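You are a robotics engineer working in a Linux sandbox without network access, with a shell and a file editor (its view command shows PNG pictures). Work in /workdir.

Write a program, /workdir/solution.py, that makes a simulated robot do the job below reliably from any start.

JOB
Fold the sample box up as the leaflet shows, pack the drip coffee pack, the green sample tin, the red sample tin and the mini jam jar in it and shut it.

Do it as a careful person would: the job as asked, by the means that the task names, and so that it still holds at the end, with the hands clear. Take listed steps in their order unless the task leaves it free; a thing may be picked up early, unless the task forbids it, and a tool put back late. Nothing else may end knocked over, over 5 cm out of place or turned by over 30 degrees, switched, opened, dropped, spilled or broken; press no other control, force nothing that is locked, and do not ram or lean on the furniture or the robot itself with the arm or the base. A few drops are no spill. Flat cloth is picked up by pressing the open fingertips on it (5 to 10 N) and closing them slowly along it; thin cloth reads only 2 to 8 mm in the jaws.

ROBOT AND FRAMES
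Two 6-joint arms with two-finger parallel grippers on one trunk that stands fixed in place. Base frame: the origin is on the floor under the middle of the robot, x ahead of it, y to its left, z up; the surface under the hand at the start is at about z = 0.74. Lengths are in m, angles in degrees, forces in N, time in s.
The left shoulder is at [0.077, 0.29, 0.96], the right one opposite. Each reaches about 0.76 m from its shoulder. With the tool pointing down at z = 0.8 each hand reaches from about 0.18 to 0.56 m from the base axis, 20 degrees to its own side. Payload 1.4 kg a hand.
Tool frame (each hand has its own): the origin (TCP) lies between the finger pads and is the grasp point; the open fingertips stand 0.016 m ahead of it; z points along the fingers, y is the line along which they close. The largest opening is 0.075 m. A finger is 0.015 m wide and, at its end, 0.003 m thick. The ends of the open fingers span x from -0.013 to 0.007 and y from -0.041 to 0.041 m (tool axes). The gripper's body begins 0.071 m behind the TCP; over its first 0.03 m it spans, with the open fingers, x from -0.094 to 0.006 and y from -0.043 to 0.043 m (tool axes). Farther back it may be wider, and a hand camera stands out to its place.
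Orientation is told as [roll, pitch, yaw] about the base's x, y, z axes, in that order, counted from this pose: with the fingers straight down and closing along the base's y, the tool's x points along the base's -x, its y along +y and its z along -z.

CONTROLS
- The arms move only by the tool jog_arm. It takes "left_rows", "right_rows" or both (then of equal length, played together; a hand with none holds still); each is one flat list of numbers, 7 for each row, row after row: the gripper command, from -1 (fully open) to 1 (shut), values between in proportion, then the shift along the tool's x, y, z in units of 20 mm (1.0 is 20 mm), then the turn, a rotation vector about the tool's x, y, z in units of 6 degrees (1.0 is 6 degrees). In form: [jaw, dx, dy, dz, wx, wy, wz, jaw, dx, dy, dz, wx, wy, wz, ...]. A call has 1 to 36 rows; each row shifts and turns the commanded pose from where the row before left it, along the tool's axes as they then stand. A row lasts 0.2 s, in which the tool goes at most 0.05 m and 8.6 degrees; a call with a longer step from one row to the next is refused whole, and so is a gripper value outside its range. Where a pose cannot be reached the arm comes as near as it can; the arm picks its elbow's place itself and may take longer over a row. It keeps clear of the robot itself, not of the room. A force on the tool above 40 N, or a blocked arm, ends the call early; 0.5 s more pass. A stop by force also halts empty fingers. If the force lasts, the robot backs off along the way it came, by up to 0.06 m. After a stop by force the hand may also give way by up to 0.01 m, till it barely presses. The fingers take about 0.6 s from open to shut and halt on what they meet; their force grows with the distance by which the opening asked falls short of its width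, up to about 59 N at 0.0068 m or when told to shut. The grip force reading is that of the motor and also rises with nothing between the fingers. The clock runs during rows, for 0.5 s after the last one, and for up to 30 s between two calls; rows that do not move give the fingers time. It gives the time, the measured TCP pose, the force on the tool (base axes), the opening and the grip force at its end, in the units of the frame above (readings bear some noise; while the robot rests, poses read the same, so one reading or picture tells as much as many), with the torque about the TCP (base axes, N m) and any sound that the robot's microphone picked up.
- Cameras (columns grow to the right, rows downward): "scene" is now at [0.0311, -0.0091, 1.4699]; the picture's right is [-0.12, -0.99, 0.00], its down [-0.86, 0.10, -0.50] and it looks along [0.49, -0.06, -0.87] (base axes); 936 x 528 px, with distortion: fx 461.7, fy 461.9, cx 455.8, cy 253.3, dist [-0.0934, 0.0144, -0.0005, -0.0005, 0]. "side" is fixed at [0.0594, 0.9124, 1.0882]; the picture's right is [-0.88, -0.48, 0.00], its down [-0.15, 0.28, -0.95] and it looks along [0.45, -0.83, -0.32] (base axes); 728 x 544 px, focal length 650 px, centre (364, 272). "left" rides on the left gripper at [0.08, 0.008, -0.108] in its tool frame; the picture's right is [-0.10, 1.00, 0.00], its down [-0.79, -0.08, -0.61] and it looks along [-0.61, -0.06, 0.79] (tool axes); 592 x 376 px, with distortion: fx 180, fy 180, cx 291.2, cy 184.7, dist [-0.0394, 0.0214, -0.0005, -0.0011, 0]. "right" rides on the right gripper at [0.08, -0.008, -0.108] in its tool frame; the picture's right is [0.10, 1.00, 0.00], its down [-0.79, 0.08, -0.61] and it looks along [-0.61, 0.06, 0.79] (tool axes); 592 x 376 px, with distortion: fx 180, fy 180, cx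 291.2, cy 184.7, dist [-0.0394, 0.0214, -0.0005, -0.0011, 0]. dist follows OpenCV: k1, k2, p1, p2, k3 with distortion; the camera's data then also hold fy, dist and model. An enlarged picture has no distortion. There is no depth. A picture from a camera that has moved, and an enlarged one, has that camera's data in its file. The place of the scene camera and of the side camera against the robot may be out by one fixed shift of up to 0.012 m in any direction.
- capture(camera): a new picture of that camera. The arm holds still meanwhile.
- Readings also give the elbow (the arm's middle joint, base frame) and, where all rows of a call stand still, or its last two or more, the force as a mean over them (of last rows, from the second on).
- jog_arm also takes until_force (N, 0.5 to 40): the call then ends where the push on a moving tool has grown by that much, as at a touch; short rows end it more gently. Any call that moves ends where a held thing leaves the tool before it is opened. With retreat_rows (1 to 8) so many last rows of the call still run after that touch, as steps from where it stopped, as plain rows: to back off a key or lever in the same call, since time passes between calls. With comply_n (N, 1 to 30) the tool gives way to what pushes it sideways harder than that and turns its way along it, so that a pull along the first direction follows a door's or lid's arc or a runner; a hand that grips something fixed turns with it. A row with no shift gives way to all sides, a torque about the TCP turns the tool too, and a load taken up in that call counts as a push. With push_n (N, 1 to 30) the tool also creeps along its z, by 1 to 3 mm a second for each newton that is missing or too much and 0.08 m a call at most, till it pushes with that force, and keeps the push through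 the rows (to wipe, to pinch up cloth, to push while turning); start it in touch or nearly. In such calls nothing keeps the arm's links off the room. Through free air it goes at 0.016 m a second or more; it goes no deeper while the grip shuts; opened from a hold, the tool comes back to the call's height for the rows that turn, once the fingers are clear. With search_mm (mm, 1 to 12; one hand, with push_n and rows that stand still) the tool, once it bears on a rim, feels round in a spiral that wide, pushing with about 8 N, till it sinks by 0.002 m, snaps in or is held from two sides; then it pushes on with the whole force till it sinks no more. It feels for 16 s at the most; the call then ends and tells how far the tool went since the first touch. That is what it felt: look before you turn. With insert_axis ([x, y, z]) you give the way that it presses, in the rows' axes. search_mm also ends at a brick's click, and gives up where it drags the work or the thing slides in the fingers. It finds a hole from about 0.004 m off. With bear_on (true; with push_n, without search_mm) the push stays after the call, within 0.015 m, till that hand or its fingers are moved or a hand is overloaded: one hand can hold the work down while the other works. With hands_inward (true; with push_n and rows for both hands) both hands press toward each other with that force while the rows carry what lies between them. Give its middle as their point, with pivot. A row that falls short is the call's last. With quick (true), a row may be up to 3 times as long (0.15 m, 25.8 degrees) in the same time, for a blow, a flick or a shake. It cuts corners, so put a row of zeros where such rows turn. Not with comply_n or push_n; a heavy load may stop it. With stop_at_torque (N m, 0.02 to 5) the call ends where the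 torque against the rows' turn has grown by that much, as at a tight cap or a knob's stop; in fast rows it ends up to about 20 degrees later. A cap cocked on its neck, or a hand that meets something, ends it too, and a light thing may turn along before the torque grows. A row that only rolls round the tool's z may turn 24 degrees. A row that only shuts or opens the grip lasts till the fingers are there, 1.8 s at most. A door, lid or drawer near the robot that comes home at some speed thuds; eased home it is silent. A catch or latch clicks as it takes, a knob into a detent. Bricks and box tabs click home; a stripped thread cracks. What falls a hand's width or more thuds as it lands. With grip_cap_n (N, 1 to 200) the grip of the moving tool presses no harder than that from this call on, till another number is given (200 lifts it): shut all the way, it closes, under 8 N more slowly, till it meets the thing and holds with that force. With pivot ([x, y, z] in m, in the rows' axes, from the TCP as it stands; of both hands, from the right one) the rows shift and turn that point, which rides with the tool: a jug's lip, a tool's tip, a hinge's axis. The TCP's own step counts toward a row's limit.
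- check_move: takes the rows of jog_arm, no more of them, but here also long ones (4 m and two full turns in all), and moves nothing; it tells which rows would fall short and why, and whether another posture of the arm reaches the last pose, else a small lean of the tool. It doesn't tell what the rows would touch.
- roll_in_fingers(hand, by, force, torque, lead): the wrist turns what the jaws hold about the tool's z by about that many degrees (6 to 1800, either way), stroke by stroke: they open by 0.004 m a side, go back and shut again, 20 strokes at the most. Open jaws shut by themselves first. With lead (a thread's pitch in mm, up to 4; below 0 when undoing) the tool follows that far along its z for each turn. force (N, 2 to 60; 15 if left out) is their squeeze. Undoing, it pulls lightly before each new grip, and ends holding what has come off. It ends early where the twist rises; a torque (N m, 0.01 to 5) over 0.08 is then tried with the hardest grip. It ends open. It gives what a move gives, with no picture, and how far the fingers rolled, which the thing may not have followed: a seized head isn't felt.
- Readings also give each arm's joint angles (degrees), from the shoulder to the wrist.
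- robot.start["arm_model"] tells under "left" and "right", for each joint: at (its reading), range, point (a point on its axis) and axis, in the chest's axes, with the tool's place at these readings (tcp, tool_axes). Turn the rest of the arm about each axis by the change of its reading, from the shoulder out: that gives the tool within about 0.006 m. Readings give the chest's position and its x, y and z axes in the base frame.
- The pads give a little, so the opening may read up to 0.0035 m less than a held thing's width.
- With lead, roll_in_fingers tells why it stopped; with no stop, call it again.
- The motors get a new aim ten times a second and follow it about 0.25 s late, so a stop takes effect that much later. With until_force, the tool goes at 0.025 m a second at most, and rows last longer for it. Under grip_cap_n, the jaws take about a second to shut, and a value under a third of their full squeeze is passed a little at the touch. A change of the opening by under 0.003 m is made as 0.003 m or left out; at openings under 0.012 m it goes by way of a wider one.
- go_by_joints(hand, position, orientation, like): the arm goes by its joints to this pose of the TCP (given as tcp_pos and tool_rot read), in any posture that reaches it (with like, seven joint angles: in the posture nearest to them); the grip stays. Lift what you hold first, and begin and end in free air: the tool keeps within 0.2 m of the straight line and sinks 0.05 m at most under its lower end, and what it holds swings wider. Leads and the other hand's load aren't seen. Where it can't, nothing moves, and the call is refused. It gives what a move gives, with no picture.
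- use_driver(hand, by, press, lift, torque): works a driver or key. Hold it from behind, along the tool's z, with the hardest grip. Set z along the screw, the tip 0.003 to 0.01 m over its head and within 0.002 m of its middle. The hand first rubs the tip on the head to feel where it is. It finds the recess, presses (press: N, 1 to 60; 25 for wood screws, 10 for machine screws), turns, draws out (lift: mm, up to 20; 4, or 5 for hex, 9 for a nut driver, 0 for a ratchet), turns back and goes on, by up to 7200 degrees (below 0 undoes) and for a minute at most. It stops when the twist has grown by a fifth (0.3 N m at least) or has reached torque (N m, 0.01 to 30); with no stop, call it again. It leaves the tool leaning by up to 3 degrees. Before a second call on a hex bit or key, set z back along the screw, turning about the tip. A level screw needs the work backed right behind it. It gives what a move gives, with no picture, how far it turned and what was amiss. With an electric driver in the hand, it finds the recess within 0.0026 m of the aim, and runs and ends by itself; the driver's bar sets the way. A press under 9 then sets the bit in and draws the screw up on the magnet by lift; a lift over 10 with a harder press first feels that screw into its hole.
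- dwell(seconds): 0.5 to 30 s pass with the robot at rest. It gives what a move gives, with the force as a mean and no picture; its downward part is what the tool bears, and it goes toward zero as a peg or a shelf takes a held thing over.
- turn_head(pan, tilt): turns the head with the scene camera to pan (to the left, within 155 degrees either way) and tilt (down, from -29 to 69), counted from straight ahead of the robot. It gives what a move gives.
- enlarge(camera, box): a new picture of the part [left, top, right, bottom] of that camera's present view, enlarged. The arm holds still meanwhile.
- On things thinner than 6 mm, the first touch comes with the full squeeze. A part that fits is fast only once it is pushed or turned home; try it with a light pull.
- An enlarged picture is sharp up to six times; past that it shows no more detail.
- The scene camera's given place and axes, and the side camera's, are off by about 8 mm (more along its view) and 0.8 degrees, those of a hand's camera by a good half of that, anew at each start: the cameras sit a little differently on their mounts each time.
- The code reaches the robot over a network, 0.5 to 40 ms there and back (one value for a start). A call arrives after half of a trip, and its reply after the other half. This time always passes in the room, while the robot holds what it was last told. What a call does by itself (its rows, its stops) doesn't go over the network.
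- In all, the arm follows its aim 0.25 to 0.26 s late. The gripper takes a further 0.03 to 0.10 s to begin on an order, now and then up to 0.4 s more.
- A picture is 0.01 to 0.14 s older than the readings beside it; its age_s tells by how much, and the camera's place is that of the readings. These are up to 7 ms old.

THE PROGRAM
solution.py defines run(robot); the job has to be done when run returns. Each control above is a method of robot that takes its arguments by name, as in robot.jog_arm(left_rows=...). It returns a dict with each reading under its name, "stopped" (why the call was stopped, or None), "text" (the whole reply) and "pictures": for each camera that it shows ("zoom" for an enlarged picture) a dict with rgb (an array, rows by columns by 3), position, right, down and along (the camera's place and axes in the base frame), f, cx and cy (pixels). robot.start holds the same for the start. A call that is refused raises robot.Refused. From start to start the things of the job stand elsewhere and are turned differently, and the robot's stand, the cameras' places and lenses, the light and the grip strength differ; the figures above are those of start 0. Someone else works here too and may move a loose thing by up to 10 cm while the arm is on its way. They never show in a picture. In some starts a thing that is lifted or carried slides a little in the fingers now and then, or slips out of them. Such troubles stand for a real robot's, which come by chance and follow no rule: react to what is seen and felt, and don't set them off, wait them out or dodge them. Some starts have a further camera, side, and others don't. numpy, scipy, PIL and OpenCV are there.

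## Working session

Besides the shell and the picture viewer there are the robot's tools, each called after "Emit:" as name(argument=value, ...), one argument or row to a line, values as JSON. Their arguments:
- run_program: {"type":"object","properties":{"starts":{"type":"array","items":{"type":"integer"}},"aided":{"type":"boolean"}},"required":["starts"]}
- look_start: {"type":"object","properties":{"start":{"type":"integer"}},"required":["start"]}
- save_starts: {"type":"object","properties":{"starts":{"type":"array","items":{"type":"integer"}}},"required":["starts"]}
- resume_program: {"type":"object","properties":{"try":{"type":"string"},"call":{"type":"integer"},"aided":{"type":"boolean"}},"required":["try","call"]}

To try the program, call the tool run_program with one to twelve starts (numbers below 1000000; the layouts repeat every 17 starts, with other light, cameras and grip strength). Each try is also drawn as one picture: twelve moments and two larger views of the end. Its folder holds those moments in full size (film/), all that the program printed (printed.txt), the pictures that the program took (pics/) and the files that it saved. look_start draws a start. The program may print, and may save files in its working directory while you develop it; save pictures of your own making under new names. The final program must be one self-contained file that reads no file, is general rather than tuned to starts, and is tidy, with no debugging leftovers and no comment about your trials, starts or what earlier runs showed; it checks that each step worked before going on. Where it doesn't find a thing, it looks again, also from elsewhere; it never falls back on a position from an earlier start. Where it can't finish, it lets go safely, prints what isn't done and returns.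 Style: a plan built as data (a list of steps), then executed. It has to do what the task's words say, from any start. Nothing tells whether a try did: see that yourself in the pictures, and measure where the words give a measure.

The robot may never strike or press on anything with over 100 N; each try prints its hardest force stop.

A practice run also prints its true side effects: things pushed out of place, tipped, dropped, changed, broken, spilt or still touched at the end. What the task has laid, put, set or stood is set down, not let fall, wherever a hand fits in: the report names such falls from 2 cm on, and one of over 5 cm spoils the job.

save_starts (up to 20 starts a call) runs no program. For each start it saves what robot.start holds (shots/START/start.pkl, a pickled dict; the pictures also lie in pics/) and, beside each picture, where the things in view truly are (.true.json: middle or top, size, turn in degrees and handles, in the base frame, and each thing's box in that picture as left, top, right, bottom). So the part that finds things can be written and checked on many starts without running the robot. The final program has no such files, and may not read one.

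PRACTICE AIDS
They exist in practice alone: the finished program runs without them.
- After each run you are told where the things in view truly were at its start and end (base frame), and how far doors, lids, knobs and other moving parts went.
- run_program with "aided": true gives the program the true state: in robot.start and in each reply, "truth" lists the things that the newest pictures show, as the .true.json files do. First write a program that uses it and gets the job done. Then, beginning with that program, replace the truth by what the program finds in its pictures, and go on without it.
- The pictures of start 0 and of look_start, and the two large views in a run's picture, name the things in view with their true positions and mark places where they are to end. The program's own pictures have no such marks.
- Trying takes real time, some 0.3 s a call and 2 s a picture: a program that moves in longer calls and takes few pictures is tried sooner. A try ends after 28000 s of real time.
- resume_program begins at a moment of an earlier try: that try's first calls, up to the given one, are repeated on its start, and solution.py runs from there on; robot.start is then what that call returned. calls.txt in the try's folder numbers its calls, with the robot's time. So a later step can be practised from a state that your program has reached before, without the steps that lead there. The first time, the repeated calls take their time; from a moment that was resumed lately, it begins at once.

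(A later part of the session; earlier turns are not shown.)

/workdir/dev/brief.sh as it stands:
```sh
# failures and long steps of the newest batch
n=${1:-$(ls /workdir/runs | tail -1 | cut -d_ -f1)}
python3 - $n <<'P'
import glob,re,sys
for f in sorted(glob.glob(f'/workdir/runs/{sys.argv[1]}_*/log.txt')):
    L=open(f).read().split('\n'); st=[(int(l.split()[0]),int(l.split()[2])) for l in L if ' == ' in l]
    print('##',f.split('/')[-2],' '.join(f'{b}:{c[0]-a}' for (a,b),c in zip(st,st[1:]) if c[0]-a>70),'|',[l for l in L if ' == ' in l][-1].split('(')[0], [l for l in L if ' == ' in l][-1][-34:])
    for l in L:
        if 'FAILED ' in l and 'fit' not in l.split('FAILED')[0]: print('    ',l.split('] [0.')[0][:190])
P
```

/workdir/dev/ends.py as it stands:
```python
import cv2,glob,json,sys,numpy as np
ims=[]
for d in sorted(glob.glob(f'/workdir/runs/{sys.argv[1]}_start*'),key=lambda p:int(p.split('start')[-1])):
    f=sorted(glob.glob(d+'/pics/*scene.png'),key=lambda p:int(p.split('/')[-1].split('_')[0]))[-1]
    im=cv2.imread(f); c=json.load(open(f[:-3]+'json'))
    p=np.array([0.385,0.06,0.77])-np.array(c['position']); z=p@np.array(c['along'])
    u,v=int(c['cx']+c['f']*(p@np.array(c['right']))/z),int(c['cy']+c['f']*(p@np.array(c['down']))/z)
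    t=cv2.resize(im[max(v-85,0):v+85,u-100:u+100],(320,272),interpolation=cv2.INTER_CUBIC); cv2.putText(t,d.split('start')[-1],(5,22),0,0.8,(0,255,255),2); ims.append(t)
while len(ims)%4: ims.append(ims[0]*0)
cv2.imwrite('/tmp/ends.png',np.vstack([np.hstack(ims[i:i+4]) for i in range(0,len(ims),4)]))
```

Emit:
run_program(
  starts=[152,153,158,33,43,52,108,202],
)

```text
start 152: the program ran to its end; ended at 1141 s after 830 calls; force stops 1, the hardest at 40 N; side effects: none; picture: runs/181_start152/film.png
truly, at the start (base frame, m): sample box middle [0.33, 0.201, 0.741], turned -4.0 degrees; drip coffee pack middle [0.34, -0.142, 0.754], turned -177.0 degrees; sample box inside top [0.33, 0.202, 0.743], turned -4.0 degrees; sample tin middle [0.522, -0.167, 0.754], turned -86.0 degrees; sample tin middle [0.384, -0.055, 0.754], turned 156.0 degrees; mini jam jar middle [0.549, 0.052, 0.757], turned 116.0 degrees; sample box front wall middle [0.323, 0.097, 0.741], turned to -0.0 degrees (shut 90.0, open 0.0); sample box right side middle [0.441, 0.193, 0.741], turned to 0.0 degrees (shut 90.0, open 0.0); sample box wall top middle [0.321, 0.068, 0.741], turned to -0.0 degrees (shut 90.0, open 0.0); sample box right front ear middle [0.434, 0.088, 0.741], turned to -0.0 degrees (shut 90.0, open 0.0); sample box back wall middle [0.337, 0.305, 0.741], turned to -0.0 degrees (shut 90.0, open 0.0); sample box left side middle [0.218, 0.208, 0.741], turned to 0.0 degrees (shut 90.0, open 0.0); sample box inner wall middle [0.319, 0.04, 0.741], turned to -0.0 degrees (shut 90.0, open 0.0); sample box right back ear middle [0.448, 0.297, 0.741], turned to 0.0 degrees (shut 90.0, open 0.0); sample box left front ear middle [0.211, 0.103,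 0.741], turned to -0.0 degrees (shut 90.0, open 0.0); sample box left back ear middle [0.225, 0.311, 0.741], turned to 0.0 degrees (shut 90.0, open 0.0)
truly, at the end (base frame, m): sample box middle [0.39, 0.058, 0.741], turned -16.0 degrees; drip coffee pack middle [0.367, 0.097, 0.757], turned 164.0 degrees; sample box inside top [0.39, 0.059, 0.743], turned -16.0 degrees; sample tin middle [0.348, 0.045, 0.758], turned -86.0 degrees; sample tin middle [0.413, 0.021, 0.758], turned -160.0 degrees; mini jam jar middle [0.436, 0.078, 0.76], turned 141.0 degrees; sample box left back ear middle [0.354, 0.146, 0.767], turned to 90.4 degrees (shut 90.0, open 0.0); sample box back wall middle [0.411, 0.135, 0.767], turned to 88.1 degrees (shut 90.0, open 0.0); sample box left lid wing middle [0.311, 0.085, 0.769], turned to 87.9 degrees (shut 90.0, open 0.0); sample box left side middle [0.306, 0.081, 0.767], turned to 89.7 degrees (shut 90.0, open 0.0)
truly, parts that move: sample box front wall turns from 90 (shut) to 0 (open) degrees: -0 at the start, -0 to 92.8 on the way, 89.6 at the end; sample box right side turns from 90 (shut) to 0 (open) degrees: 0 at the start, 0 to 130.8 on the way, 89.7 at the end; sample box wall top turns from 90 (shut) to 0 (open) degrees: -0 at the start, -0.2 to 98.2 on the way, 81.2 at the end; sample box right front ear turns from 90 (shut) to 0 (open) degrees: -0 at the start, -0 to 126 on the way, 89.6 at the end; sample box back wall turns from 90 (shut) to 0 (open) degrees: -0 at the start, -1.6 to 90.7 on the way, 88.1 at the end; sample box left side turns from 90 (shut) to 0 (open) degrees: 0 at the start, 0 to 134.7 on the way, 89.7 at the end; sample box inner wall turns from 90 (shut) to 0 (open) degrees: -0 at the start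, -1.4 to 110.4 on the way, 98.9 at the end; sample box right back ear turns from 90 (shut) to 0 (open) degrees: 0 at the start, 0 to 164.2 on the way, 89.6 at the end

start 153: the program ran to its end; ended at 1410 s after 1016 calls; force stops 0; side effects: none; picture: runs/181_start153/film.png
truly, at the start (base frame, m): sample box middle [0.388, 0.19, 0.741], turned 11.0 degrees; drip coffee pack middle [0.442, -0.24, 0.754], turned 178.0 degrees; sample box inside top [0.388, 0.192, 0.743], turned 11.0 degrees; sample tin middle [0.529, -0.028, 0.754], turned 130.0 degrees; sample tin middle [0.666, -0.145, 0.754], turned -112.0 degrees; mini jam jar middle [0.455, -0.121, 0.757], turned -110.0 degrees; sample box left side middle [0.279, 0.17, 0.741], turned to 0.0 degrees (shut 90.0, open 0.0); sample box left front ear middle [0.298, 0.067, 0.741], turned to -0.0 degrees (shut 90.0, open 0.0); sample box front wall middle [0.408, 0.088, 0.741], turned to -0.0 degrees (shut 90.0, open 0.0); sample box wall top middle [0.413, 0.06, 0.741], turned to -0.0 degrees (shut 90.0, open 0.0); sample box inner wall middle [0.418, 0.033, 0.741], turned to 0.0 degrees (shut 90.0, open 0.0); sample box left back ear middle [0.26, 0.272, 0.741], turned to 0.0 degrees (shut 90.0, open 0.0); sample box back wall middle [0.369, 0.293, 0.741], turned to -0.0 degrees (shut 90.0, open 0.0); sample box right side middle [0.498, 0.211, 0.741], turned to 0.0 degrees (shut 90.0, open 0.0); sample box right front ear middle [0.517, 0.108, 0.741], turned to -0.0 degrees (shut 90.0, open 0.0); sample box right back ear middle [0.479, 0.313, 0.741], turned to 0.0 degrees (shut 90.0, open 0.0)
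truly, at the end (base frame, m): sample box middle [0.38, 0.064, 0.741], turned -10.0 degrees; drip coffee pack middle [0.353, 0.101, 0.757], turned 169.0 degrees; sample box inside top [0.381, 0.065, 0.743], turned -10.0 degrees; sample tin middle [0.342, 0.048, 0.758], turned 134.0 degrees; sample tin middle [0.408, 0.029, 0.758], turned -59.0 degrees; mini jam jar middle [0.423, 0.086, 0.76], turned -60.0 degrees; sample box left back ear middle [0.336, 0.148, 0.767], turned to 91.5 degrees (shut 90.0, open 0.0); sample box back wall middle [0.395, 0.142, 0.767], turned to 87.7 degrees (shut 90.0, open 0.0); sample box left lid wing middle [0.3, 0.082, 0.771], turned to 89.4 degrees (shut 90.0, open 0.0); sample box left side middle [0.295, 0.079, 0.767], turned to 89.6 degrees (shut 90.0, open 0.0); sample box right back ear middle [0.451, 0.127, 0.767], turned to 91.7 degrees (shut 90.0, open 0.0)
truly, parts that move: sample box left side turns from 90 (shut) to 0 (open) degrees: 0 at the start, 0 to 135 on the way, 89.6 at the end; sample box left front ear turns from 90 (shut) to 0 (open) degrees: -0 at the start, -1.4 to 127.4 on the way, 89.6 at the end; sample box front wall turns from 90 (shut) to 0 (open) degrees: -0 at the start, -0 to 92.2 on the way, 89.6 at the end; sample box wall top turns from 90 (shut) to 0 (open) degrees: -0 at the start, -0.1 to 98.2 on the way, 81.4 at the end; sample box inner wall turns from 90 (shut) to 0 (open) degrees: 0 at the start, -0.9 to 111.3 on the way, 98.9 at the end; sample box left back ear turns from 90 (shut) to 0 (open) degrees: 0 at the start, -1.4 to 159.6 on the way, 91.5 at the end; sample box back wall turns from 90 (shut) to 0 (open) degrees: -0 at the start, -0.4 to 90.6 on the way, 87.7 at the end; sample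 box right side turns from 90 (shut) to 0 (open) degrees: 0 at the start, 0 to 138 on the way, 89.8 at the end

start 158: the program ran to its end; ended at 1098 s after 829 calls; force stops 0; side effects: none; picture: runs/181_start158/film.png
truly, at the start (base frame, m): sample box middle [0.428, 0.017, 0.741], turned -19.0 degrees; drip coffee pack middle [0.536, -0.227, 0.754], turned -85.0 degrees; sample box inside top [0.428, 0.018, 0.743], turned -19.0 degrees; sample tin middle [0.306, -0.239, 0.754], turned 66.0 degrees; sample tin middle [0.651, -0.175, 0.754], turned -82.0 degrees; mini jam jar middle [0.404, -0.294, 0.757], turned -66.0 degrees; sample box left front ear middle [0.288, -0.046, 0.741], turned to -0.0 degrees (shut 90.0, open 0.0); sample box left side middle [0.323, 0.053, 0.741], turned to 0.0 degrees (shut 90.0, open 0.0); sample box inner wall middle [0.375, -0.135, 0.741], turned to -0.0 degrees (shut 90.0, open 0.0); sample box front wall middle [0.393, -0.082, 0.741], turned to -0.0 degrees (shut 90.0, open 0.0); sample box wall top middle [0.384, -0.109, 0.741], turned to -0.0 degrees (shut 90.0, open 0.0); sample box left back ear middle [0.357, 0.151, 0.741], turned to 0.0 degrees (shut 90.0, open 0.0); sample box back wall middle [0.462, 0.115, 0.741], turned to -0.0 degrees (shut 90.0, open 0.0); sample box right front ear middle [0.498, -0.119, 0.741], turned to -0.0 degrees (shut 90.0, open 0.0); sample box right side middle [0.533, -0.02, 0.741], turned to 0.0 degrees (shut 90.0, open 0.0); sample box left lid wing middle [0.401, 0.245, 0.741], turned to 0.0 degrees (shut 90.0, open 0.0)
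truly, at the end (base frame, m): sample box middle [0.384, 0.065, 0.741], turned -12.0 degrees; drip coffee pack middle [0.36, 0.101, 0.757], turned 168.0 degrees; sample box inside top [0.384, 0.067, 0.743], turned -12.0 degrees; sample tin middle [0.342, 0.045, 0.758], turned 69.0 degrees; sample tin middle [0.412, 0.034, 0.758], turned -48.0 degrees; mini jam jar middle [0.43, 0.092, 0.76], turned -29.0 degrees; sample box left back ear middle [0.342, 0.151, 0.767], turned to 91.1 degrees (shut 90.0, open 0.0); sample box back wall middle [0.4, 0.143, 0.767], turned to 89.4 degrees (shut 90.0, open 0.0); sample box left lid wing middle [0.303, 0.085, 0.769], turned to 87.9 degrees (shut 90.0, open 0.0); sample box left side middle [0.299, 0.083, 0.767], turned to 89.6 degrees (shut 90.0, open 0.0); sample box right back ear middle [0.456, 0.125, 0.767], turned to 94.4 degrees (shut 90.0, open 0.0)
truly, parts that move: sample box left front ear turns from 90 (shut) to 0 (open) degrees: -0 at the start, -3.2 to 130.4 on the way, 89.6 at the end; sample box left side turns from 90 (shut) to 0 (open) degrees: 0 at the start, 0 to 136.1 on the way, 89.6 at the end; sample box inner wall turns from 90 (shut) to 0 (open) degrees: -0 at the start, -0.5 to 110.5 on the way, 99.4 at the end; sample box front wall turns from 90 (shut) to 0 (open) degrees: -0 at the start, -0 to 92.5 on the way, 89.5 at the end; sample box wall top turns from 90 (shut) to 0 (open) degrees: -0 at the start, -0.1 to 97.8 on the way, 79.7 at the end; sample box left back ear turns from 90 (shut) to 0 (open) degrees: 0 at the start, -3.2 to 159 on the way, 91.1 at the end; sample box back wall turns from 90 (shut) to 0 (open) degrees: -0 at the start, -0.1 to 90.7 on the way, 89.4 at the end; sample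 box right front ear turns from 90 (shut) to 0 (open) degrees: -0 at the start, -0 to 128.5 on the way, 89.6 at the end
The jam jar has slipped out of the fingers; looking for it.
The jam jar has slipped out of the fingers; looking for it.

start 33: the program ran to its end; ended at 1462 s after 1003 calls; force stops 1, the hardest at 40 N; side effects: none; picture: runs/181_start33/film.png
truly, at the start (base frame, m): sample box middle [0.33, 0.201, 0.741], turned -4.0 degrees; drip coffee pack middle [0.34, -0.142, 0.754], turned -177.0 degrees; sample box inside top [0.33, 0.202, 0.743], turned -4.0 degrees; sample tin middle [0.522, -0.167, 0.754], turned -86.0 degrees; sample tin middle [0.384, -0.055, 0.754], turned 156.0 degrees; mini jam jar middle [0.549, 0.052, 0.757], turned 116.0 degrees; sample box front wall middle [0.323, 0.097, 0.741], turned to -0.0 degrees (shut 90.0, open 0.0); sample box wall top middle [0.321, 0.068, 0.741], turned to -0.0 degrees (shut 90.0, open 0.0); sample box inner wall middle [0.319, 0.04, 0.741], turned to -0.0 degrees (shut 90.0, open 0.0); sample box left front ear middle [0.211, 0.103, 0.741], turned to -0.0 degrees (shut 90.0, open 0.0); sample box left side middle [0.218, 0.208, 0.741], turned to 0.0 degrees (shut 90.0, open 0.0); sample box right front ear middle [0.434, 0.088, 0.741], turned to -0.0 degrees (shut 90.0, open 0.0); sample box right side middle [0.441, 0.193, 0.741], turned to 0.0 degrees (shut 90.0, open 0.0); sample box back wall middle [0.337, 0.305, 0.741], turned to -0.0 degrees (shut 90.0, open 0.0); sample box left back ear middle [0.225, 0.311, 0.741], turned to 0.0 degrees (shut 90.0, open 0.0); sample box right back ear middle [0.448, 0.297, 0.741], turned to 0.0 degrees (shut 90.0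, open 0.0)
truly, at the end (base frame, m): sample box middle [0.392, 0.057, 0.741], turned -14.0 degrees; drip coffee pack middle [0.366, 0.1, 0.757], turned 166.0 degrees; sample box inside top [0.392, 0.059, 0.743], turned -14.0 degrees; sample tin middle [0.353, 0.044, 0.758], turned -131.0 degrees; sample tin middle [0.417, 0.025, 0.758], turned 175.0 degrees; mini jam jar middle [0.434, 0.077, 0.76], turned 162.0 degrees; sample box left back ear middle [0.353, 0.144, 0.767], turned to 91.7 degrees (shut 90.0, open 0.0); sample box back wall middle [0.411, 0.135, 0.767], turned to 87.8 degrees (shut 90.0, open 0.0); sample box left lid wing middle [0.312, 0.081, 0.771], turned to 88.0 degrees (shut 90.0, open 0.0); sample box left side middle [0.308, 0.078, 0.767], turned to 89.6 degrees (shut 90.0, open 0.0); box leaflet middle [0.669, 0.337, 0.873], turned -79.0 degrees; sample box right back ear middle [0.466, 0.116, 0.767], turned to 91.8 degrees (shut 90.0, open 0.0)
truly, parts that move: sample box front wall turns from 90 (shut) to 0 (open) degrees: -0 at the start, -0.1 to 93.4 on the way, 89.5 at the end; sample box wall top turns from 90 (shut) to 0 (open) degrees: -0 at the start, -0.1 to 98.3 on the way, 79.4 at the end; sample box inner wall turns from 90 (shut) to 0 (open) degrees: -0 at the start, -1.4 to 110.7 on the way, 99.6 at the end; sample box left front ear turns from 90 (shut) to 0 (open) degrees: -0 at the start, -0.7 to 132.2 on the way, 89.6 at the end; sample box left side turns from 90 (shut) to 0 (open) degrees: 0 at the start, 0 to 134.5 on the way, 89.6 at the end; sample box right front ear turns from 90 (shut) to 0 (open) degrees: -0 at the start, -0 to 129.3 on the way, 89.6 at the end; sample box right side turns from 90 (shut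) to 0 (open) degrees: 0 at the start, 0 to 131 on the way, 89.5 at the end; sample box back wall turns from 90 (shut) to 0 (open) degrees: -0 at the start, -1.9 to 90.6 on the way, 87.8 at the end
The green tin has slipped out of the fingers; looking for it.

start 43: the program ran to its end; ended at 1138 s after 838 calls; force stops 2, the hardest at 40 N; side effects: none; picture: runs/181_start43/film.png
truly, at the start (base frame, m): sample box middle [0.491, 0.194, 0.741], turned 43.0 degrees; drip coffee pack middle [0.311, -0.097, 0.754], turned 128.0 degrees; sample box inside top [0.49, 0.195, 0.743], turned 43.0 degrees; sample tin middle [0.364, 0.023, 0.754], turned -44.0 degrees; sample tin middle [0.572, -0.14, 0.754], turned 83.0 degrees; mini jam jar middle [0.447, -0.096, 0.757], turned 97.0 degrees; sample box left back ear middle [0.339, 0.193, 0.741], turned to 0.0 degrees (shut 90.0, open 0.0); sample box left side middle [0.41, 0.118, 0.741], turned to -0.0 degrees (shut 90.0, open 0.0); sample box back wall middle [0.42, 0.27, 0.741], turned to -0.0 degrees (shut 90.0, open 0.0); sample box left lid wing middle [0.276, 0.275, 0.741], turned to 0.0 degrees (shut 90.0, open 0.0); sample box left front ear middle [0.482, 0.041, 0.741], turned to -0.0 degrees (shut 90.0, open 0.0); sample box lid middle [0.352, 0.342, 0.741], turned to 0.0 degrees (shut 90.0, open 0.0); sample box front wall middle [0.562, 0.118, 0.741], turned to -0.0 degrees (shut 90.0, open 0.0); sample box right back ear middle [0.501, 0.346, 0.741], turned to 0.0 degrees (shut 90.0, open 0.0); sample box wall top middle [0.582, 0.097, 0.741], turned to -0.0 degrees (shut 90.0, open 0.0); sample box right side middle [0.572, 0.27, 0.741], turned to 0.0 degrees (shut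 90.0, open 0.0)
truly, at the end (base frame, m): sample box middle [0.379, 0.055, 0.741], turned -15.0 degrees; drip coffee pack middle [0.356, 0.097, 0.757], turned 164.0 degrees; sample box inside top [0.379, 0.057, 0.743], turned -15.0 degrees; sample tin middle [0.337, 0.039, 0.758], turned -5.0 degrees; sample tin middle [0.406, 0.021, 0.758], turned 112.0 degrees; mini jam jar middle [0.428, 0.081, 0.76], turned 142.0 degrees; sample box left back ear middle [0.342, 0.143, 0.767], turned to 92.4 degrees (shut 90.0, open 0.0); sample box back wall middle [0.4, 0.132, 0.767], turned to 89.1 degrees (shut 90.0, open 0.0); sample box left lid wing middle [0.3, 0.08, 0.769], turned to 87.9 degrees (shut 90.0, open 0.0); sample box left side middle [0.295, 0.078, 0.767], turned to 89.7 degrees (shut 90.0, open 0.0)
truly, parts that move: sample box left back ear turns from 90 (shut) to 0 (open) degrees: 0 at the start, -4.1 to 159.5 on the way, 92.4 at the end; sample box left side turns from 90 (shut) to 0 (open) degrees: -0 at the start, -0 to 136.5 on the way, 89.7 at the end; sample box back wall turns from 90 (shut) to 0 (open) degrees: -0 at the start, -1.5 to 90.7 on the way, 89.1 at the end; sample box left lid wing turns from 90 (shut) to 0 (open) degrees: 0 at the start, 0 to 150.5 on the way, 87.9 at the end; sample box left front ear turns from 90 (shut) to 0 (open) degrees: -0 at the start, -4.1 to 129 on the way, 89.6 at the end; sample box lid turns from 90 (shut) to 0 (open) degrees: 0 at the start, -0.3 to 93.5 on the way, 93.5 at the end; sample box front wall turns from 90 (shut) to 0 (open) degrees: -0 at the start, -0 to 90.5 on the way, 89.5 at the end; sample box right back ear turns from 90 (shut) to 0 (open) degrees: 0 at the start, -2.6 to 165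 on the way, 93.9 at the end

start 52: the program ran to its end; ended at 1070 s after 814 calls; force stops 1, the hardest at 40 N; side effects: none; picture: runs/181_start52/film.png
truly, at the start (base frame, m): sample box middle [0.365, 0.077, 0.741], turned 9.0 degrees; drip coffee pack middle [0.269, -0.268, 0.754], turned -153.0 degrees; sample box inside top [0.365, 0.079, 0.743], turned 9.0 degrees; sample tin middle [0.543, -0.178, 0.754], turned -13.0 degrees; sample tin middle [0.379, -0.226, 0.754], turned 1.0 degrees; mini jam jar middle [0.284, -0.163, 0.757], turned 156.0 degrees; sample box left side middle [0.255, 0.06, 0.741], turned to 0.0 degrees (shut 90.0, open 0.0); sample box back wall middle [0.349, 0.18, 0.741], turned to -0.0 degrees (shut 90.0, open 0.0); sample box front wall middle [0.381, -0.026, 0.741], turned to -0.0 degrees (shut 90.0, open 0.0); sample box left back ear middle [0.239, 0.163, 0.741], turned to 0.0 degrees (shut 90.0, open 0.0); sample box left front ear middle [0.271, -0.044, 0.741], turned to -0.0 degrees (shut 90.0, open 0.0); sample box wall top middle [0.385, -0.054, 0.741], turned to -0.0 degrees (shut 90.0, open 0.0); sample box right side middle [0.475, 0.094, 0.741], turned to 0.0 degrees (shut 90.0, open 0.0); sample box inner wall middle [0.389, -0.082, 0.741], turned to 0.0 degrees (shut 90.0, open 0.0); sample box right back ear middle [0.459, 0.197, 0.741], turned to 0.0 degrees (shut 90.0, open 0.0); sample box right front ear middle [0.491, -0.01, 0.741], turned to -0.0 degrees (shut 90.0, open 0.0)
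truly, at the end (base frame, m): sample box middle [0.37, 0.056, 0.741], turned -2.0 degrees; drip coffee pack middle [0.34, 0.089, 0.757], turned 177.0 degrees; sample box inside top [0.37, 0.058, 0.743], turned -2.0 degrees; sample tin middle [0.334, 0.032, 0.758], turned 5.0 degrees; sample tin middle [0.403, 0.029, 0.758], turned 60.0 degrees; mini jam jar middle [0.411, 0.095, 0.76], turned -160.0 degrees; sample box left back ear middle [0.314, 0.133, 0.767], turned to 92.1 degrees (shut 90.0, open 0.0); sample box back wall middle [0.373, 0.136, 0.767], turned to 87.8 degrees (shut 90.0, open 0.0); sample box right back ear middle [0.432, 0.129, 0.767], turned to 92.3 degrees (shut 90.0, open 0.0)
truly, parts that move: sample box left side turns from 90 (shut) to 0 (open) degrees: 0 at the start, 0 to 137.4 on the way, 89.6 at the end; sample box back wall turns from 90 (shut) to 0 (open) degrees: -0 at the start, -1.7 to 90.7 on the way, 87.8 at the end; sample box front wall turns from 90 (shut) to 0 (open) degrees: -0 at the start, -0.1 to 92.7 on the way, 89.5 at the end; sample box left back ear turns from 90 (shut) to 0 (open) degrees: 0 at the start, -5.9 to 161.1 on the way, 92.1 at the end; sample box left front ear turns from 90 (shut) to 0 (open) degrees: -0 at the start, -5.9 to 130.5 on the way, 89.6 at the end; sample box wall top turns from 90 (shut) to 0 (open) degrees: -0 at the start, -0.1 to 98.2 on the way, 80.9 at the end; sample box right side turns from 90 (shut) to 0 (open) degrees: 0 at the start, 0 to 131.2 on the way, 89 at the end; sample box inner wall turns from 90 (shut) to 0 (open) degrees: 0 at the start, -1 to 110.2 on the way, 98.1 at the end
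The red tin has slipped out of the fingers; looking for it.
The coffee pack has slipped out of the fingers; looking for it.

start 108: the program ran to its end; ended at 1111 s after 835 calls; force stops 2, the hardest at 40 N; side effects: none; picture: runs/181_start108/film.png
truly, at the start (base frame, m): sample box middle [0.422, 0.237, 0.741], turned 14.0 degrees; drip coffee pack middle [0.328, -0.214, 0.754], turned -99.0 degrees; sample box inside top [0.422, 0.238, 0.743], turned 14.0 degrees; sample tin middle [0.421, -0.146, 0.754], turned 11.0 degrees; sample tin middle [0.265, -0.031, 0.754], turned 13.0 degrees; mini jam jar middle [0.555, 0.018, 0.757], turned 12.0 degrees; sample box left front ear middle [0.339, 0.108, 0.741], turned to -0.0 degrees (shut 90.0, open 0.0); sample box left side middle [0.314, 0.21, 0.741], turned to 0.0 degrees (shut 90.0, open 0.0); sample box front wall middle [0.447, 0.135, 0.741], turned to -0.0 degrees (shut 90.0, open 0.0); sample box wall top middle [0.453, 0.108, 0.741], turned to -0.0 degrees (shut 90.0, open 0.0); sample box inner wall middle [0.46, 0.081, 0.741], turned to -0.0 degrees (shut 90.0, open 0.0); sample box left back ear middle [0.29, 0.311, 0.741], turned to 0.0 degrees (shut 90.0, open 0.0); sample box back wall middle [0.398, 0.338, 0.741], turned to -0.0 degrees (shut 90.0, open 0.0); sample box right front ear middle [0.555, 0.161, 0.741], turned to -0.0 degrees (shut 90.0, open 0.0); sample box right side middle [0.531, 0.263, 0.741], turned to 0.0 degrees (shut 90.0, open 0.0); sample box left lid wing middle [0.275, 0.414, 0.741], turned to 0.0 degrees (shut 90.0, open 0.0)
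truly, at the end (base frame, m): sample box middle [0.386, 0.064, 0.741], turned -15.0 degrees; drip coffee pack middle [0.364, 0.103, 0.757], turned 165.0 degrees; sample box inside top [0.387, 0.066, 0.743], turned -15.0 degrees; sample tin middle [0.347, 0.049, 0.758], turned 54.0 degrees; sample tin middle [0.414, 0.033, 0.758], turned 59.0 degrees; mini jam jar middle [0.434, 0.089, 0.76], turned 43.0 degrees; sample box left back ear middle [0.349, 0.152, 0.767], turned to 89.5 degrees (shut 90.0, open 0.0); sample box back wall middle [0.406, 0.141, 0.767], turned to 88.7 degrees (shut 90.0, open 0.0); sample box left lid wing middle [0.307, 0.088, 0.77], turned to 87.9 degrees (shut 90.0, open 0.0); sample box left side middle [0.302, 0.086, 0.767], turned to 89.5 degrees (shut 90.0, open 0.0); sample box right back ear middle [0.462, 0.121, 0.767], turned to 93.5 degrees (shut 90.0, open 0.0)
truly, parts that move: sample box left front ear turns from 90 (shut) to 0 (open) degrees: -0 at the start, -4.1 to 129.3 on the way, 89.6 at the end; sample box left side turns from 90 (shut) to 0 (open) degrees: 0 at the start, 0 to 136.5 on the way, 89.5 at the end; sample box front wall turns from 90 (shut) to 0 (open) degrees: -0 at the start, -0.1 to 92.6 on the way, 89.5 at the end; sample box wall top turns from 90 (shut) to 0 (open) degrees: -0 at the start, -0.1 to 97.9 on the way, 81.2 at the end; sample box inner wall turns from 90 (shut) to 0 (open) degrees: -0 at the start, -1.7 to 110.6 on the way, 98 at the end; sample box left back ear turns from 90 (shut) to 0 (open) degrees: 0 at the start, -4.1 to 160.8 on the way, 89.5 at the end; sample box back wall turns from 90 (shut) to 0 (open) degrees: -0 at the start, -0.3 to 90.6 on the way, 88.7 at the end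; sample box right front ear turns from 90 (shut) to 0 (open) degrees: -0 at the start, -0 to 133 on the way, 89.6 at the end
The jam jar has slipped out of the fingers; looking for it.

start 202: the program ran to its end; ended at 1348 s after 940 calls; force stops 0; side effects: none; picture: runs/181_start202/film.png
truly, at the start (base frame, m): sample box middle [0.383, 0.217, 0.741], turned 26.0 degrees; drip coffee pack middle [0.446, -0.053, 0.754], turned 31.0 degrees; sample box inside top [0.383, 0.219, 0.743], turned 26.0 degrees; sample tin middle [0.546, 0.001, 0.754], turned 141.0 degrees; sample tin middle [0.648, -0.125, 0.754], turned 108.0 degrees; mini jam jar middle [0.359, -0.162, 0.757], turned -145.0 degrees; sample box back wall middle [0.338, 0.311, 0.741], turned to -0.0 degrees (shut 90.0, open 0.0); sample box left side middle [0.283, 0.168, 0.741], turned to 0.0 degrees (shut 90.0, open 0.0); sample box left back ear middle [0.238, 0.262, 0.741], turned to 0.0 degrees (shut 90.0, open 0.0); sample box right side middle [0.484, 0.266, 0.741], turned to -0.0 degrees (shut 90.0, open 0.0); sample box front wall middle [0.429, 0.123, 0.741], turned to -0.0 degrees (shut 90.0, open 0.0); sample box right back ear middle [0.439, 0.359, 0.741], turned to 0.0 degrees (shut 90.0, open 0.0); sample box wall top middle [0.441, 0.098, 0.741], turned to -0.0 degrees (shut 90.0, open 0.0); sample box left front ear middle [0.329, 0.074, 0.741], turned to -0.0 degrees (shut 90.0, open 0.0); sample box lid middle [0.295, 0.4, 0.741], turned to -0.0 degrees (shut 90.0, open 0.0); sample box right front ear middle [0.53, 0.171, 0.741], turned to -0.0 degrees (shut 90.0, open 0.0)
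truly, at the end (base frame, m): sample box middle [0.375, 0.065, 0.741], turned -13.0 degrees; drip coffee pack middle [0.348, 0.104, 0.757], turned -12.0 degrees; sample box inside top [0.375, 0.067, 0.743], turned -13.0 degrees; sample tin middle [0.335, 0.052, 0.758], turned 114.0 degrees; sample tin middle [0.402, 0.031, 0.758], turned 126.0 degrees; mini jam jar middle [0.423, 0.092, 0.76], turned -111.0 degrees; sample box left back ear middle [0.334, 0.15, 0.767], turned to 93.3 degrees (shut 90.0, open 0.0); sample box back wall middle [0.392, 0.143, 0.767], turned to 88.0 degrees (shut 90.0, open 0.0); sample box left lid wing middle [0.296, 0.087, 0.771], turned to 90.1 degrees (shut 90.0, open 0.0); sample box left side middle [0.29, 0.084, 0.767], turned to 89.7 degrees (shut 90.0, open 0.0); sample box right back ear middle [0.448, 0.125, 0.767], turned to 93.3 degrees (shut 90.0, open 0.0)
truly, parts that move: sample box back wall turns from 90 (shut) to 0 (open) degrees: -0 at the start, -0.3 to 90.7 on the way, 88 at the end; sample box left side turns from 90 (shut) to 0 (open) degrees: 0 at the start, 0 to 134.6 on the way, 89.7 at the end; sample box left back ear turns from 90 (shut) to 0 (open) degrees: 0 at the start, -0.8 to 161.9 on the way, 93.3 at the end; sample box right side turns from 90 (shut) to 0 (open) degrees: -0 at the start, -0.1 to 127 on the way, 89.2 at the end; sample box front wall turns from 90 (shut) to 0 (open) degrees: -0 at the start, -0 to 92.9 on the way, 89.6 at the end; sample box right back ear turns from 90 (shut) to 0 (open) degrees: 0 at the start, 0 to 163.7 on the way, 93.3 at the end; sample box wall top turns from 90 (shut) to 0 (open) degrees: -0 at the start, -0.2 to 97.3 on the way, 79.6 at the end; sample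 box left front ear turns from 90 (shut) to 0 (open) degrees: -0 at the start, -0.8 to 131 on the way, 89.6 at the end
```

```bash
cd /workdir && ls src && wc -l src/*.py && sh dev/brief.sh 181 2>&1 | head -120
```

```text
a_model.py
b_sight.py
b_things.py
c_hand.py
d_job.py
e_move.py
f_fold.py
g_front.py
h_lid.py
z_plan.py
   243 src/a_model.py
   249 src/b_sight.py
   143 src/b_things.py
   372 src/c_hand.py
   140 src/d_job.py
   375 src/e_move.py
   174 src/f_fold.py
   201 src/g_front.py
   226 src/h_lid.py
    50 src/z_plan.py
  2173 total
## 181_start108 4:95 8:84 12:160 17:83 18:86 23:108 | 1111 == 24 end  1 == 24 end (call 835, real 1244) 
## 181_start152 4:100 12:125 17:107 18:140 23:108 | 1141 == 24 end  1 == 24 end (call 830, real 1237) 
## 181_start153 4:118 6:103 8:81 12:114 17:379 23:108 | 1410 == 24 end   == 24 end (call 1016, real 1450) 
## 181_start158 12:137 17:125 22:74 23:110 | 1098 == 24 end  8 == 24 end (call 829, real 1184) 
## 181_start202 4:120 6:297 12:127 16:92 17:109 23:128 | 1348 == 24 end  8 == 24 end (call 940, real 1359) 
## 181_start33 4:159 11:76 12:175 16:105 17:287 18:123 23:106 | 1462 == 24 end   == 24 end (call 1003, real 1516) 
## 181_start43 4:107 12:125 16:81 17:177 23:106 | 1138 == 24 end  8 == 24 end (call 838, real 1234) 
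## 181_start52 4:111 12:117 17:81 19:75 23:104 | 1070 == 24 end  0 == 24 end (call 814, real 1141) 
```

```bash
cd /workdir && python3 dev/ends.py 181 && ls -la /tmp/ends.png
```

```text
-rw-r--r-- 1 agent agent 879416 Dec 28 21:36 /tmp/ends.png
```

View /tmp/ends.png

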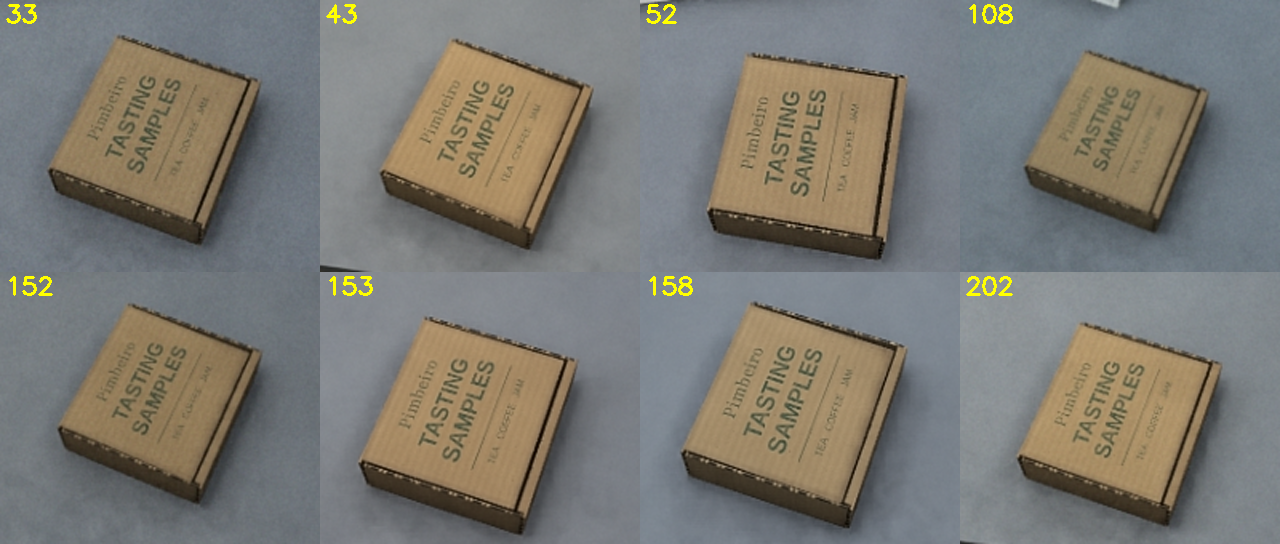

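```bash
cd /workdir && grep -n -i "fallen\|FAILED\|toppled" runs/181_start*/log.txt | head -40; cat src/z_plan.py
```

```text
runs/181_start108/log.txt:127:975   fallen? jam jar False [ 469.5 -315.   740. ] 360 
runs/181_start158/log.txt:57:463   fit FAILED 
runs/181_start158/log.txt:120:938   fallen? jam jar False [ 399.5 -305.   740. ] 0 
runs/181_start158/log.txt:130:962   fallen? jam jar False [402. -64. 740.] 0 
runs/181_start33/log.txt:26:121   fallen? green tin True [ 510. -173.  740.] 106 
runs/181_start33/log.txt:35:152   fallen? green tin True [ 440.5 -336.   740. ] 70 
runs/181_start33/log.txt:42:178   fallen? green tin False [ 431.5 -342.5  740. ] 70 
runs/181_start52/log.txt:27:114   fallen? red tin False [ 376.5 -210.   740. ] 0 
runs/181_start52/log.txt:116:843   fallen? coffee pack False [ 260. -376.  740.] 2 


# --------------------------------------------------------------------------- the plan

PLAN = [
    ("find the flat box", find_blank),
    ("calibrate the left arm", partial(calibrate, side="left")),
    ("calibrate the right arm", partial(calibrate, side="right")),
    ("find the samples", find_samples),
    ("clear the work place", clear_work_place),
    ("lay the blank out", partial(move_box, pose=first_pose)),
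    ("fold the right wall up", partial(fold, name="right wall", goal=72, top=138)),
    ("set the box straight", partial(move_box, pose=folding_pose)),
    ("fold the left wall up", partial(fold, name="left wall", goal=72, top=138, lean=-15)),
    ("fold the back ears in", fold_back_ears),
    ("fold the front ears in", fold_front_ears),
    ("crease the wall top", partial(fold, name="wall top", goal=15, top=85, along=-0.01, lean=-11, last_roll=31)),
    ("close the front wall", close_front_wall),
    ("lay the lid flat", lay_lid_flat),
    ("set the box for packing", partial(move_box, pose=packing_pose)),
    ("check the back ears", check_back_ears),
    ("fold the flap up", partial(fold, name="flap", goal=48, top=112, lean=-10)),
    ("fold the right wing up", partial(fold, name="right wing", goal=82, wish=87, top=150)),
    ("fold the left wing up", partial(fold, name="left wing", goal=82, wish=87, top=150, lean=-15)),
    ("pack the coffee pack", partial(pack, name="coffee pack")),
    ("pack the green tin", partial(pack, name="green tin")),
    ("pack the red tin", partial(pack, name="red tin")),
    ("pack the jam jar", partial(pack, name="jam jar")),
    ("shut the lid", shut_lid),
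]
GO_BACK = {"shut the lid": "lay the lid flat"}      # after a failure; other steps are just repeated
ATTEMPTS = 3


def run(robot):
    job, names, failures, number = Job(robot), [name for name, _ in PLAN], [], 0
    while number < len(PLAN):
        name, step = PLAN[number]
        try:
            step(job)
            number += 1
        except Exception as trouble:
            print(f"Trouble with '{name}': {trouble}")
            job.clear_hands()
            failures.append(name)
            if failures.count(name) == ATTEMPTS:
                print("Not done:", "; ".join(names[number:]))
                return
            number = names.index(GO_BACK.get(name, name))
    print("The box is folded, packed and shut.")
```

```bash
cd /workdir && sed -n 15,50p runs/181_start33/log.txt | cut -c1-220; cat runs/181_start33/printed.txt | tail -5; sed -n 50,62p runs/181_start158/log.txt | cut -c1-200
```

```text
75   red tin 1.00 [373.  -54.5] moved [-1.5 -3. ] 
76   red tin 1.00 [372.7 -54. ] moved [-0.3  0.5] 
101   green tin 1.00 [ 511.5 -169.5] moved [-0.5 -7. ] 
102   green tin 1.00 [ 511.9 -169.7] moved [ 0.4 -0.2] 
112    !! stopped in row 7 (right hand): the held thing left the tool carry
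114   not held 0.0094
114   not held 0.0094
114   not held 0.0094
117   green tin 0.98 [ 516.5 -172. ] moved [ 9.5 -3. ] 
121   green tin 0.52 [ 511.5 -178.5] moved [-5.  -6.5] 
121   green tin 1.00 [ 510. -173.] moved [-6.5 -1. ] 
121   fallen? green tin True [ 510. -173.  740.] 106 
123   green tin 1.00 [ 510.5 -174.5] moved [ 0.5 -1.5] 
124   green tin 1.00 [ 509.2 -172.6] moved [-1.3  1.9] 
132   took green tin [107.   0.] 50 [ 0.   0.  69.9] [ 444.8 -340.   751. ]
146   green tin 0.69 [ 448.5 -331.5] moved [10.5 -0.5] 
148   green tin 0.69 [ 448.  -326.5] moved [10.   1.5] 
149   green tin 0.71 [ 448.5 -331.5] moved [10.5 -0.5] 
152   green tin 0.52 [ 438.5 -341.5] moved [-10. -10.] 
152   green tin 1.00 [ 440.5 -336. ] moved [-8.  -4.5] 
152   fallen? green tin True [ 440.5 -336.   740. ] 70 
154   green tin 1.00 [ 439. -336.] moved [-1.5  0. ] 
155   green tin 1.00 [ 438.6 -334.5] moved [-0.4  1.5] 
162   took green tin [70. 22.] 50 [  0.  -40.   69.9] [ 440.3 -329.7  743.5]
175   green tin 1.00 [ 432. -337.] moved [ 6. -6.] 
178   green tin 1.00 [ 431.5 -342.5] moved [-0.5 -5.5] 
178   green tin 0.69 [ 427.5 -338.5] moved [-4.5 -1.5] 
178   fallen? green tin False [ 431.5 -342.5  740. ] 70 
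182   jam jar 1.00 [537.  53.] moved [ 0. -3.] 
183   jam jar 0.88 [537.3  52.5] moved [ 0.3 -0.5] 
208 == 5 lay the blank out (call 171, real 204) 
211   fit [ 0.5 -2.2] -0  (0.1s)
220   fit [5.4 2.5] 4  (0.1s)
220 == 6 fold the right wall up (call 182, real 219) 
223   fit [-0.3  0.9] 0 R=-2 (0.3s)
235   fit [ 0.5 -1.2] -0 R=4 (0.2s)
The green tin has slipped out of the fingers; looking for it.
387   fit [ 0.2 -1.8] 0 T=6 (0.3s)
400   fit [-0. -2.] -0 T=11 (0.3s)
412   fit [-0.5 -2.1] 0 T=16 (0.3s)
412 == 12 close the front wall (call 313, real 456) 
415   fit [-0.5 -0.4] -0  (0.1s)
421   fit [ 1.9 -2. ] -0 F=1 T=12 (0.9s)
441   fit [-1.9  1.3] -0 F=33 T=17 (0.9s)
463   fit FAILED 
467   fit [-0.5 -2.3] -0 F=31 T=41 (0.9s)
543    !! heard: click, click pinch_front_wall
549 == 13 lay the lid flat (call 423, real 631) 
549 == 14 set the box for packing (call 423, real 631) 
552   fit [ 2.8 23.4] -1  (0.1s)
```

```bash
cd /workdir && cat src/*.py > solution.py && cp solution.py dev/final_182.py && python3 -m py_compile solution.py && python3 -m pyflakes solution.py 2>&1 | head; wc solution.py; grep -n "open(\|import \|truth\|dev_\|pickle" solution.py
```

```text
python3.13: No module named pyflakes
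  2173  12628 104295 solution.py
10:from contextlib import suppress
11:from dataclasses import dataclass, field, replace
12:from functools import partial
14:import cv2
15:import numpy as np
16:from scipy.ndimage import map_coordinates
17:from scipy.optimize import least_squares
18:from scipy.spatial.transform import Rotation
```

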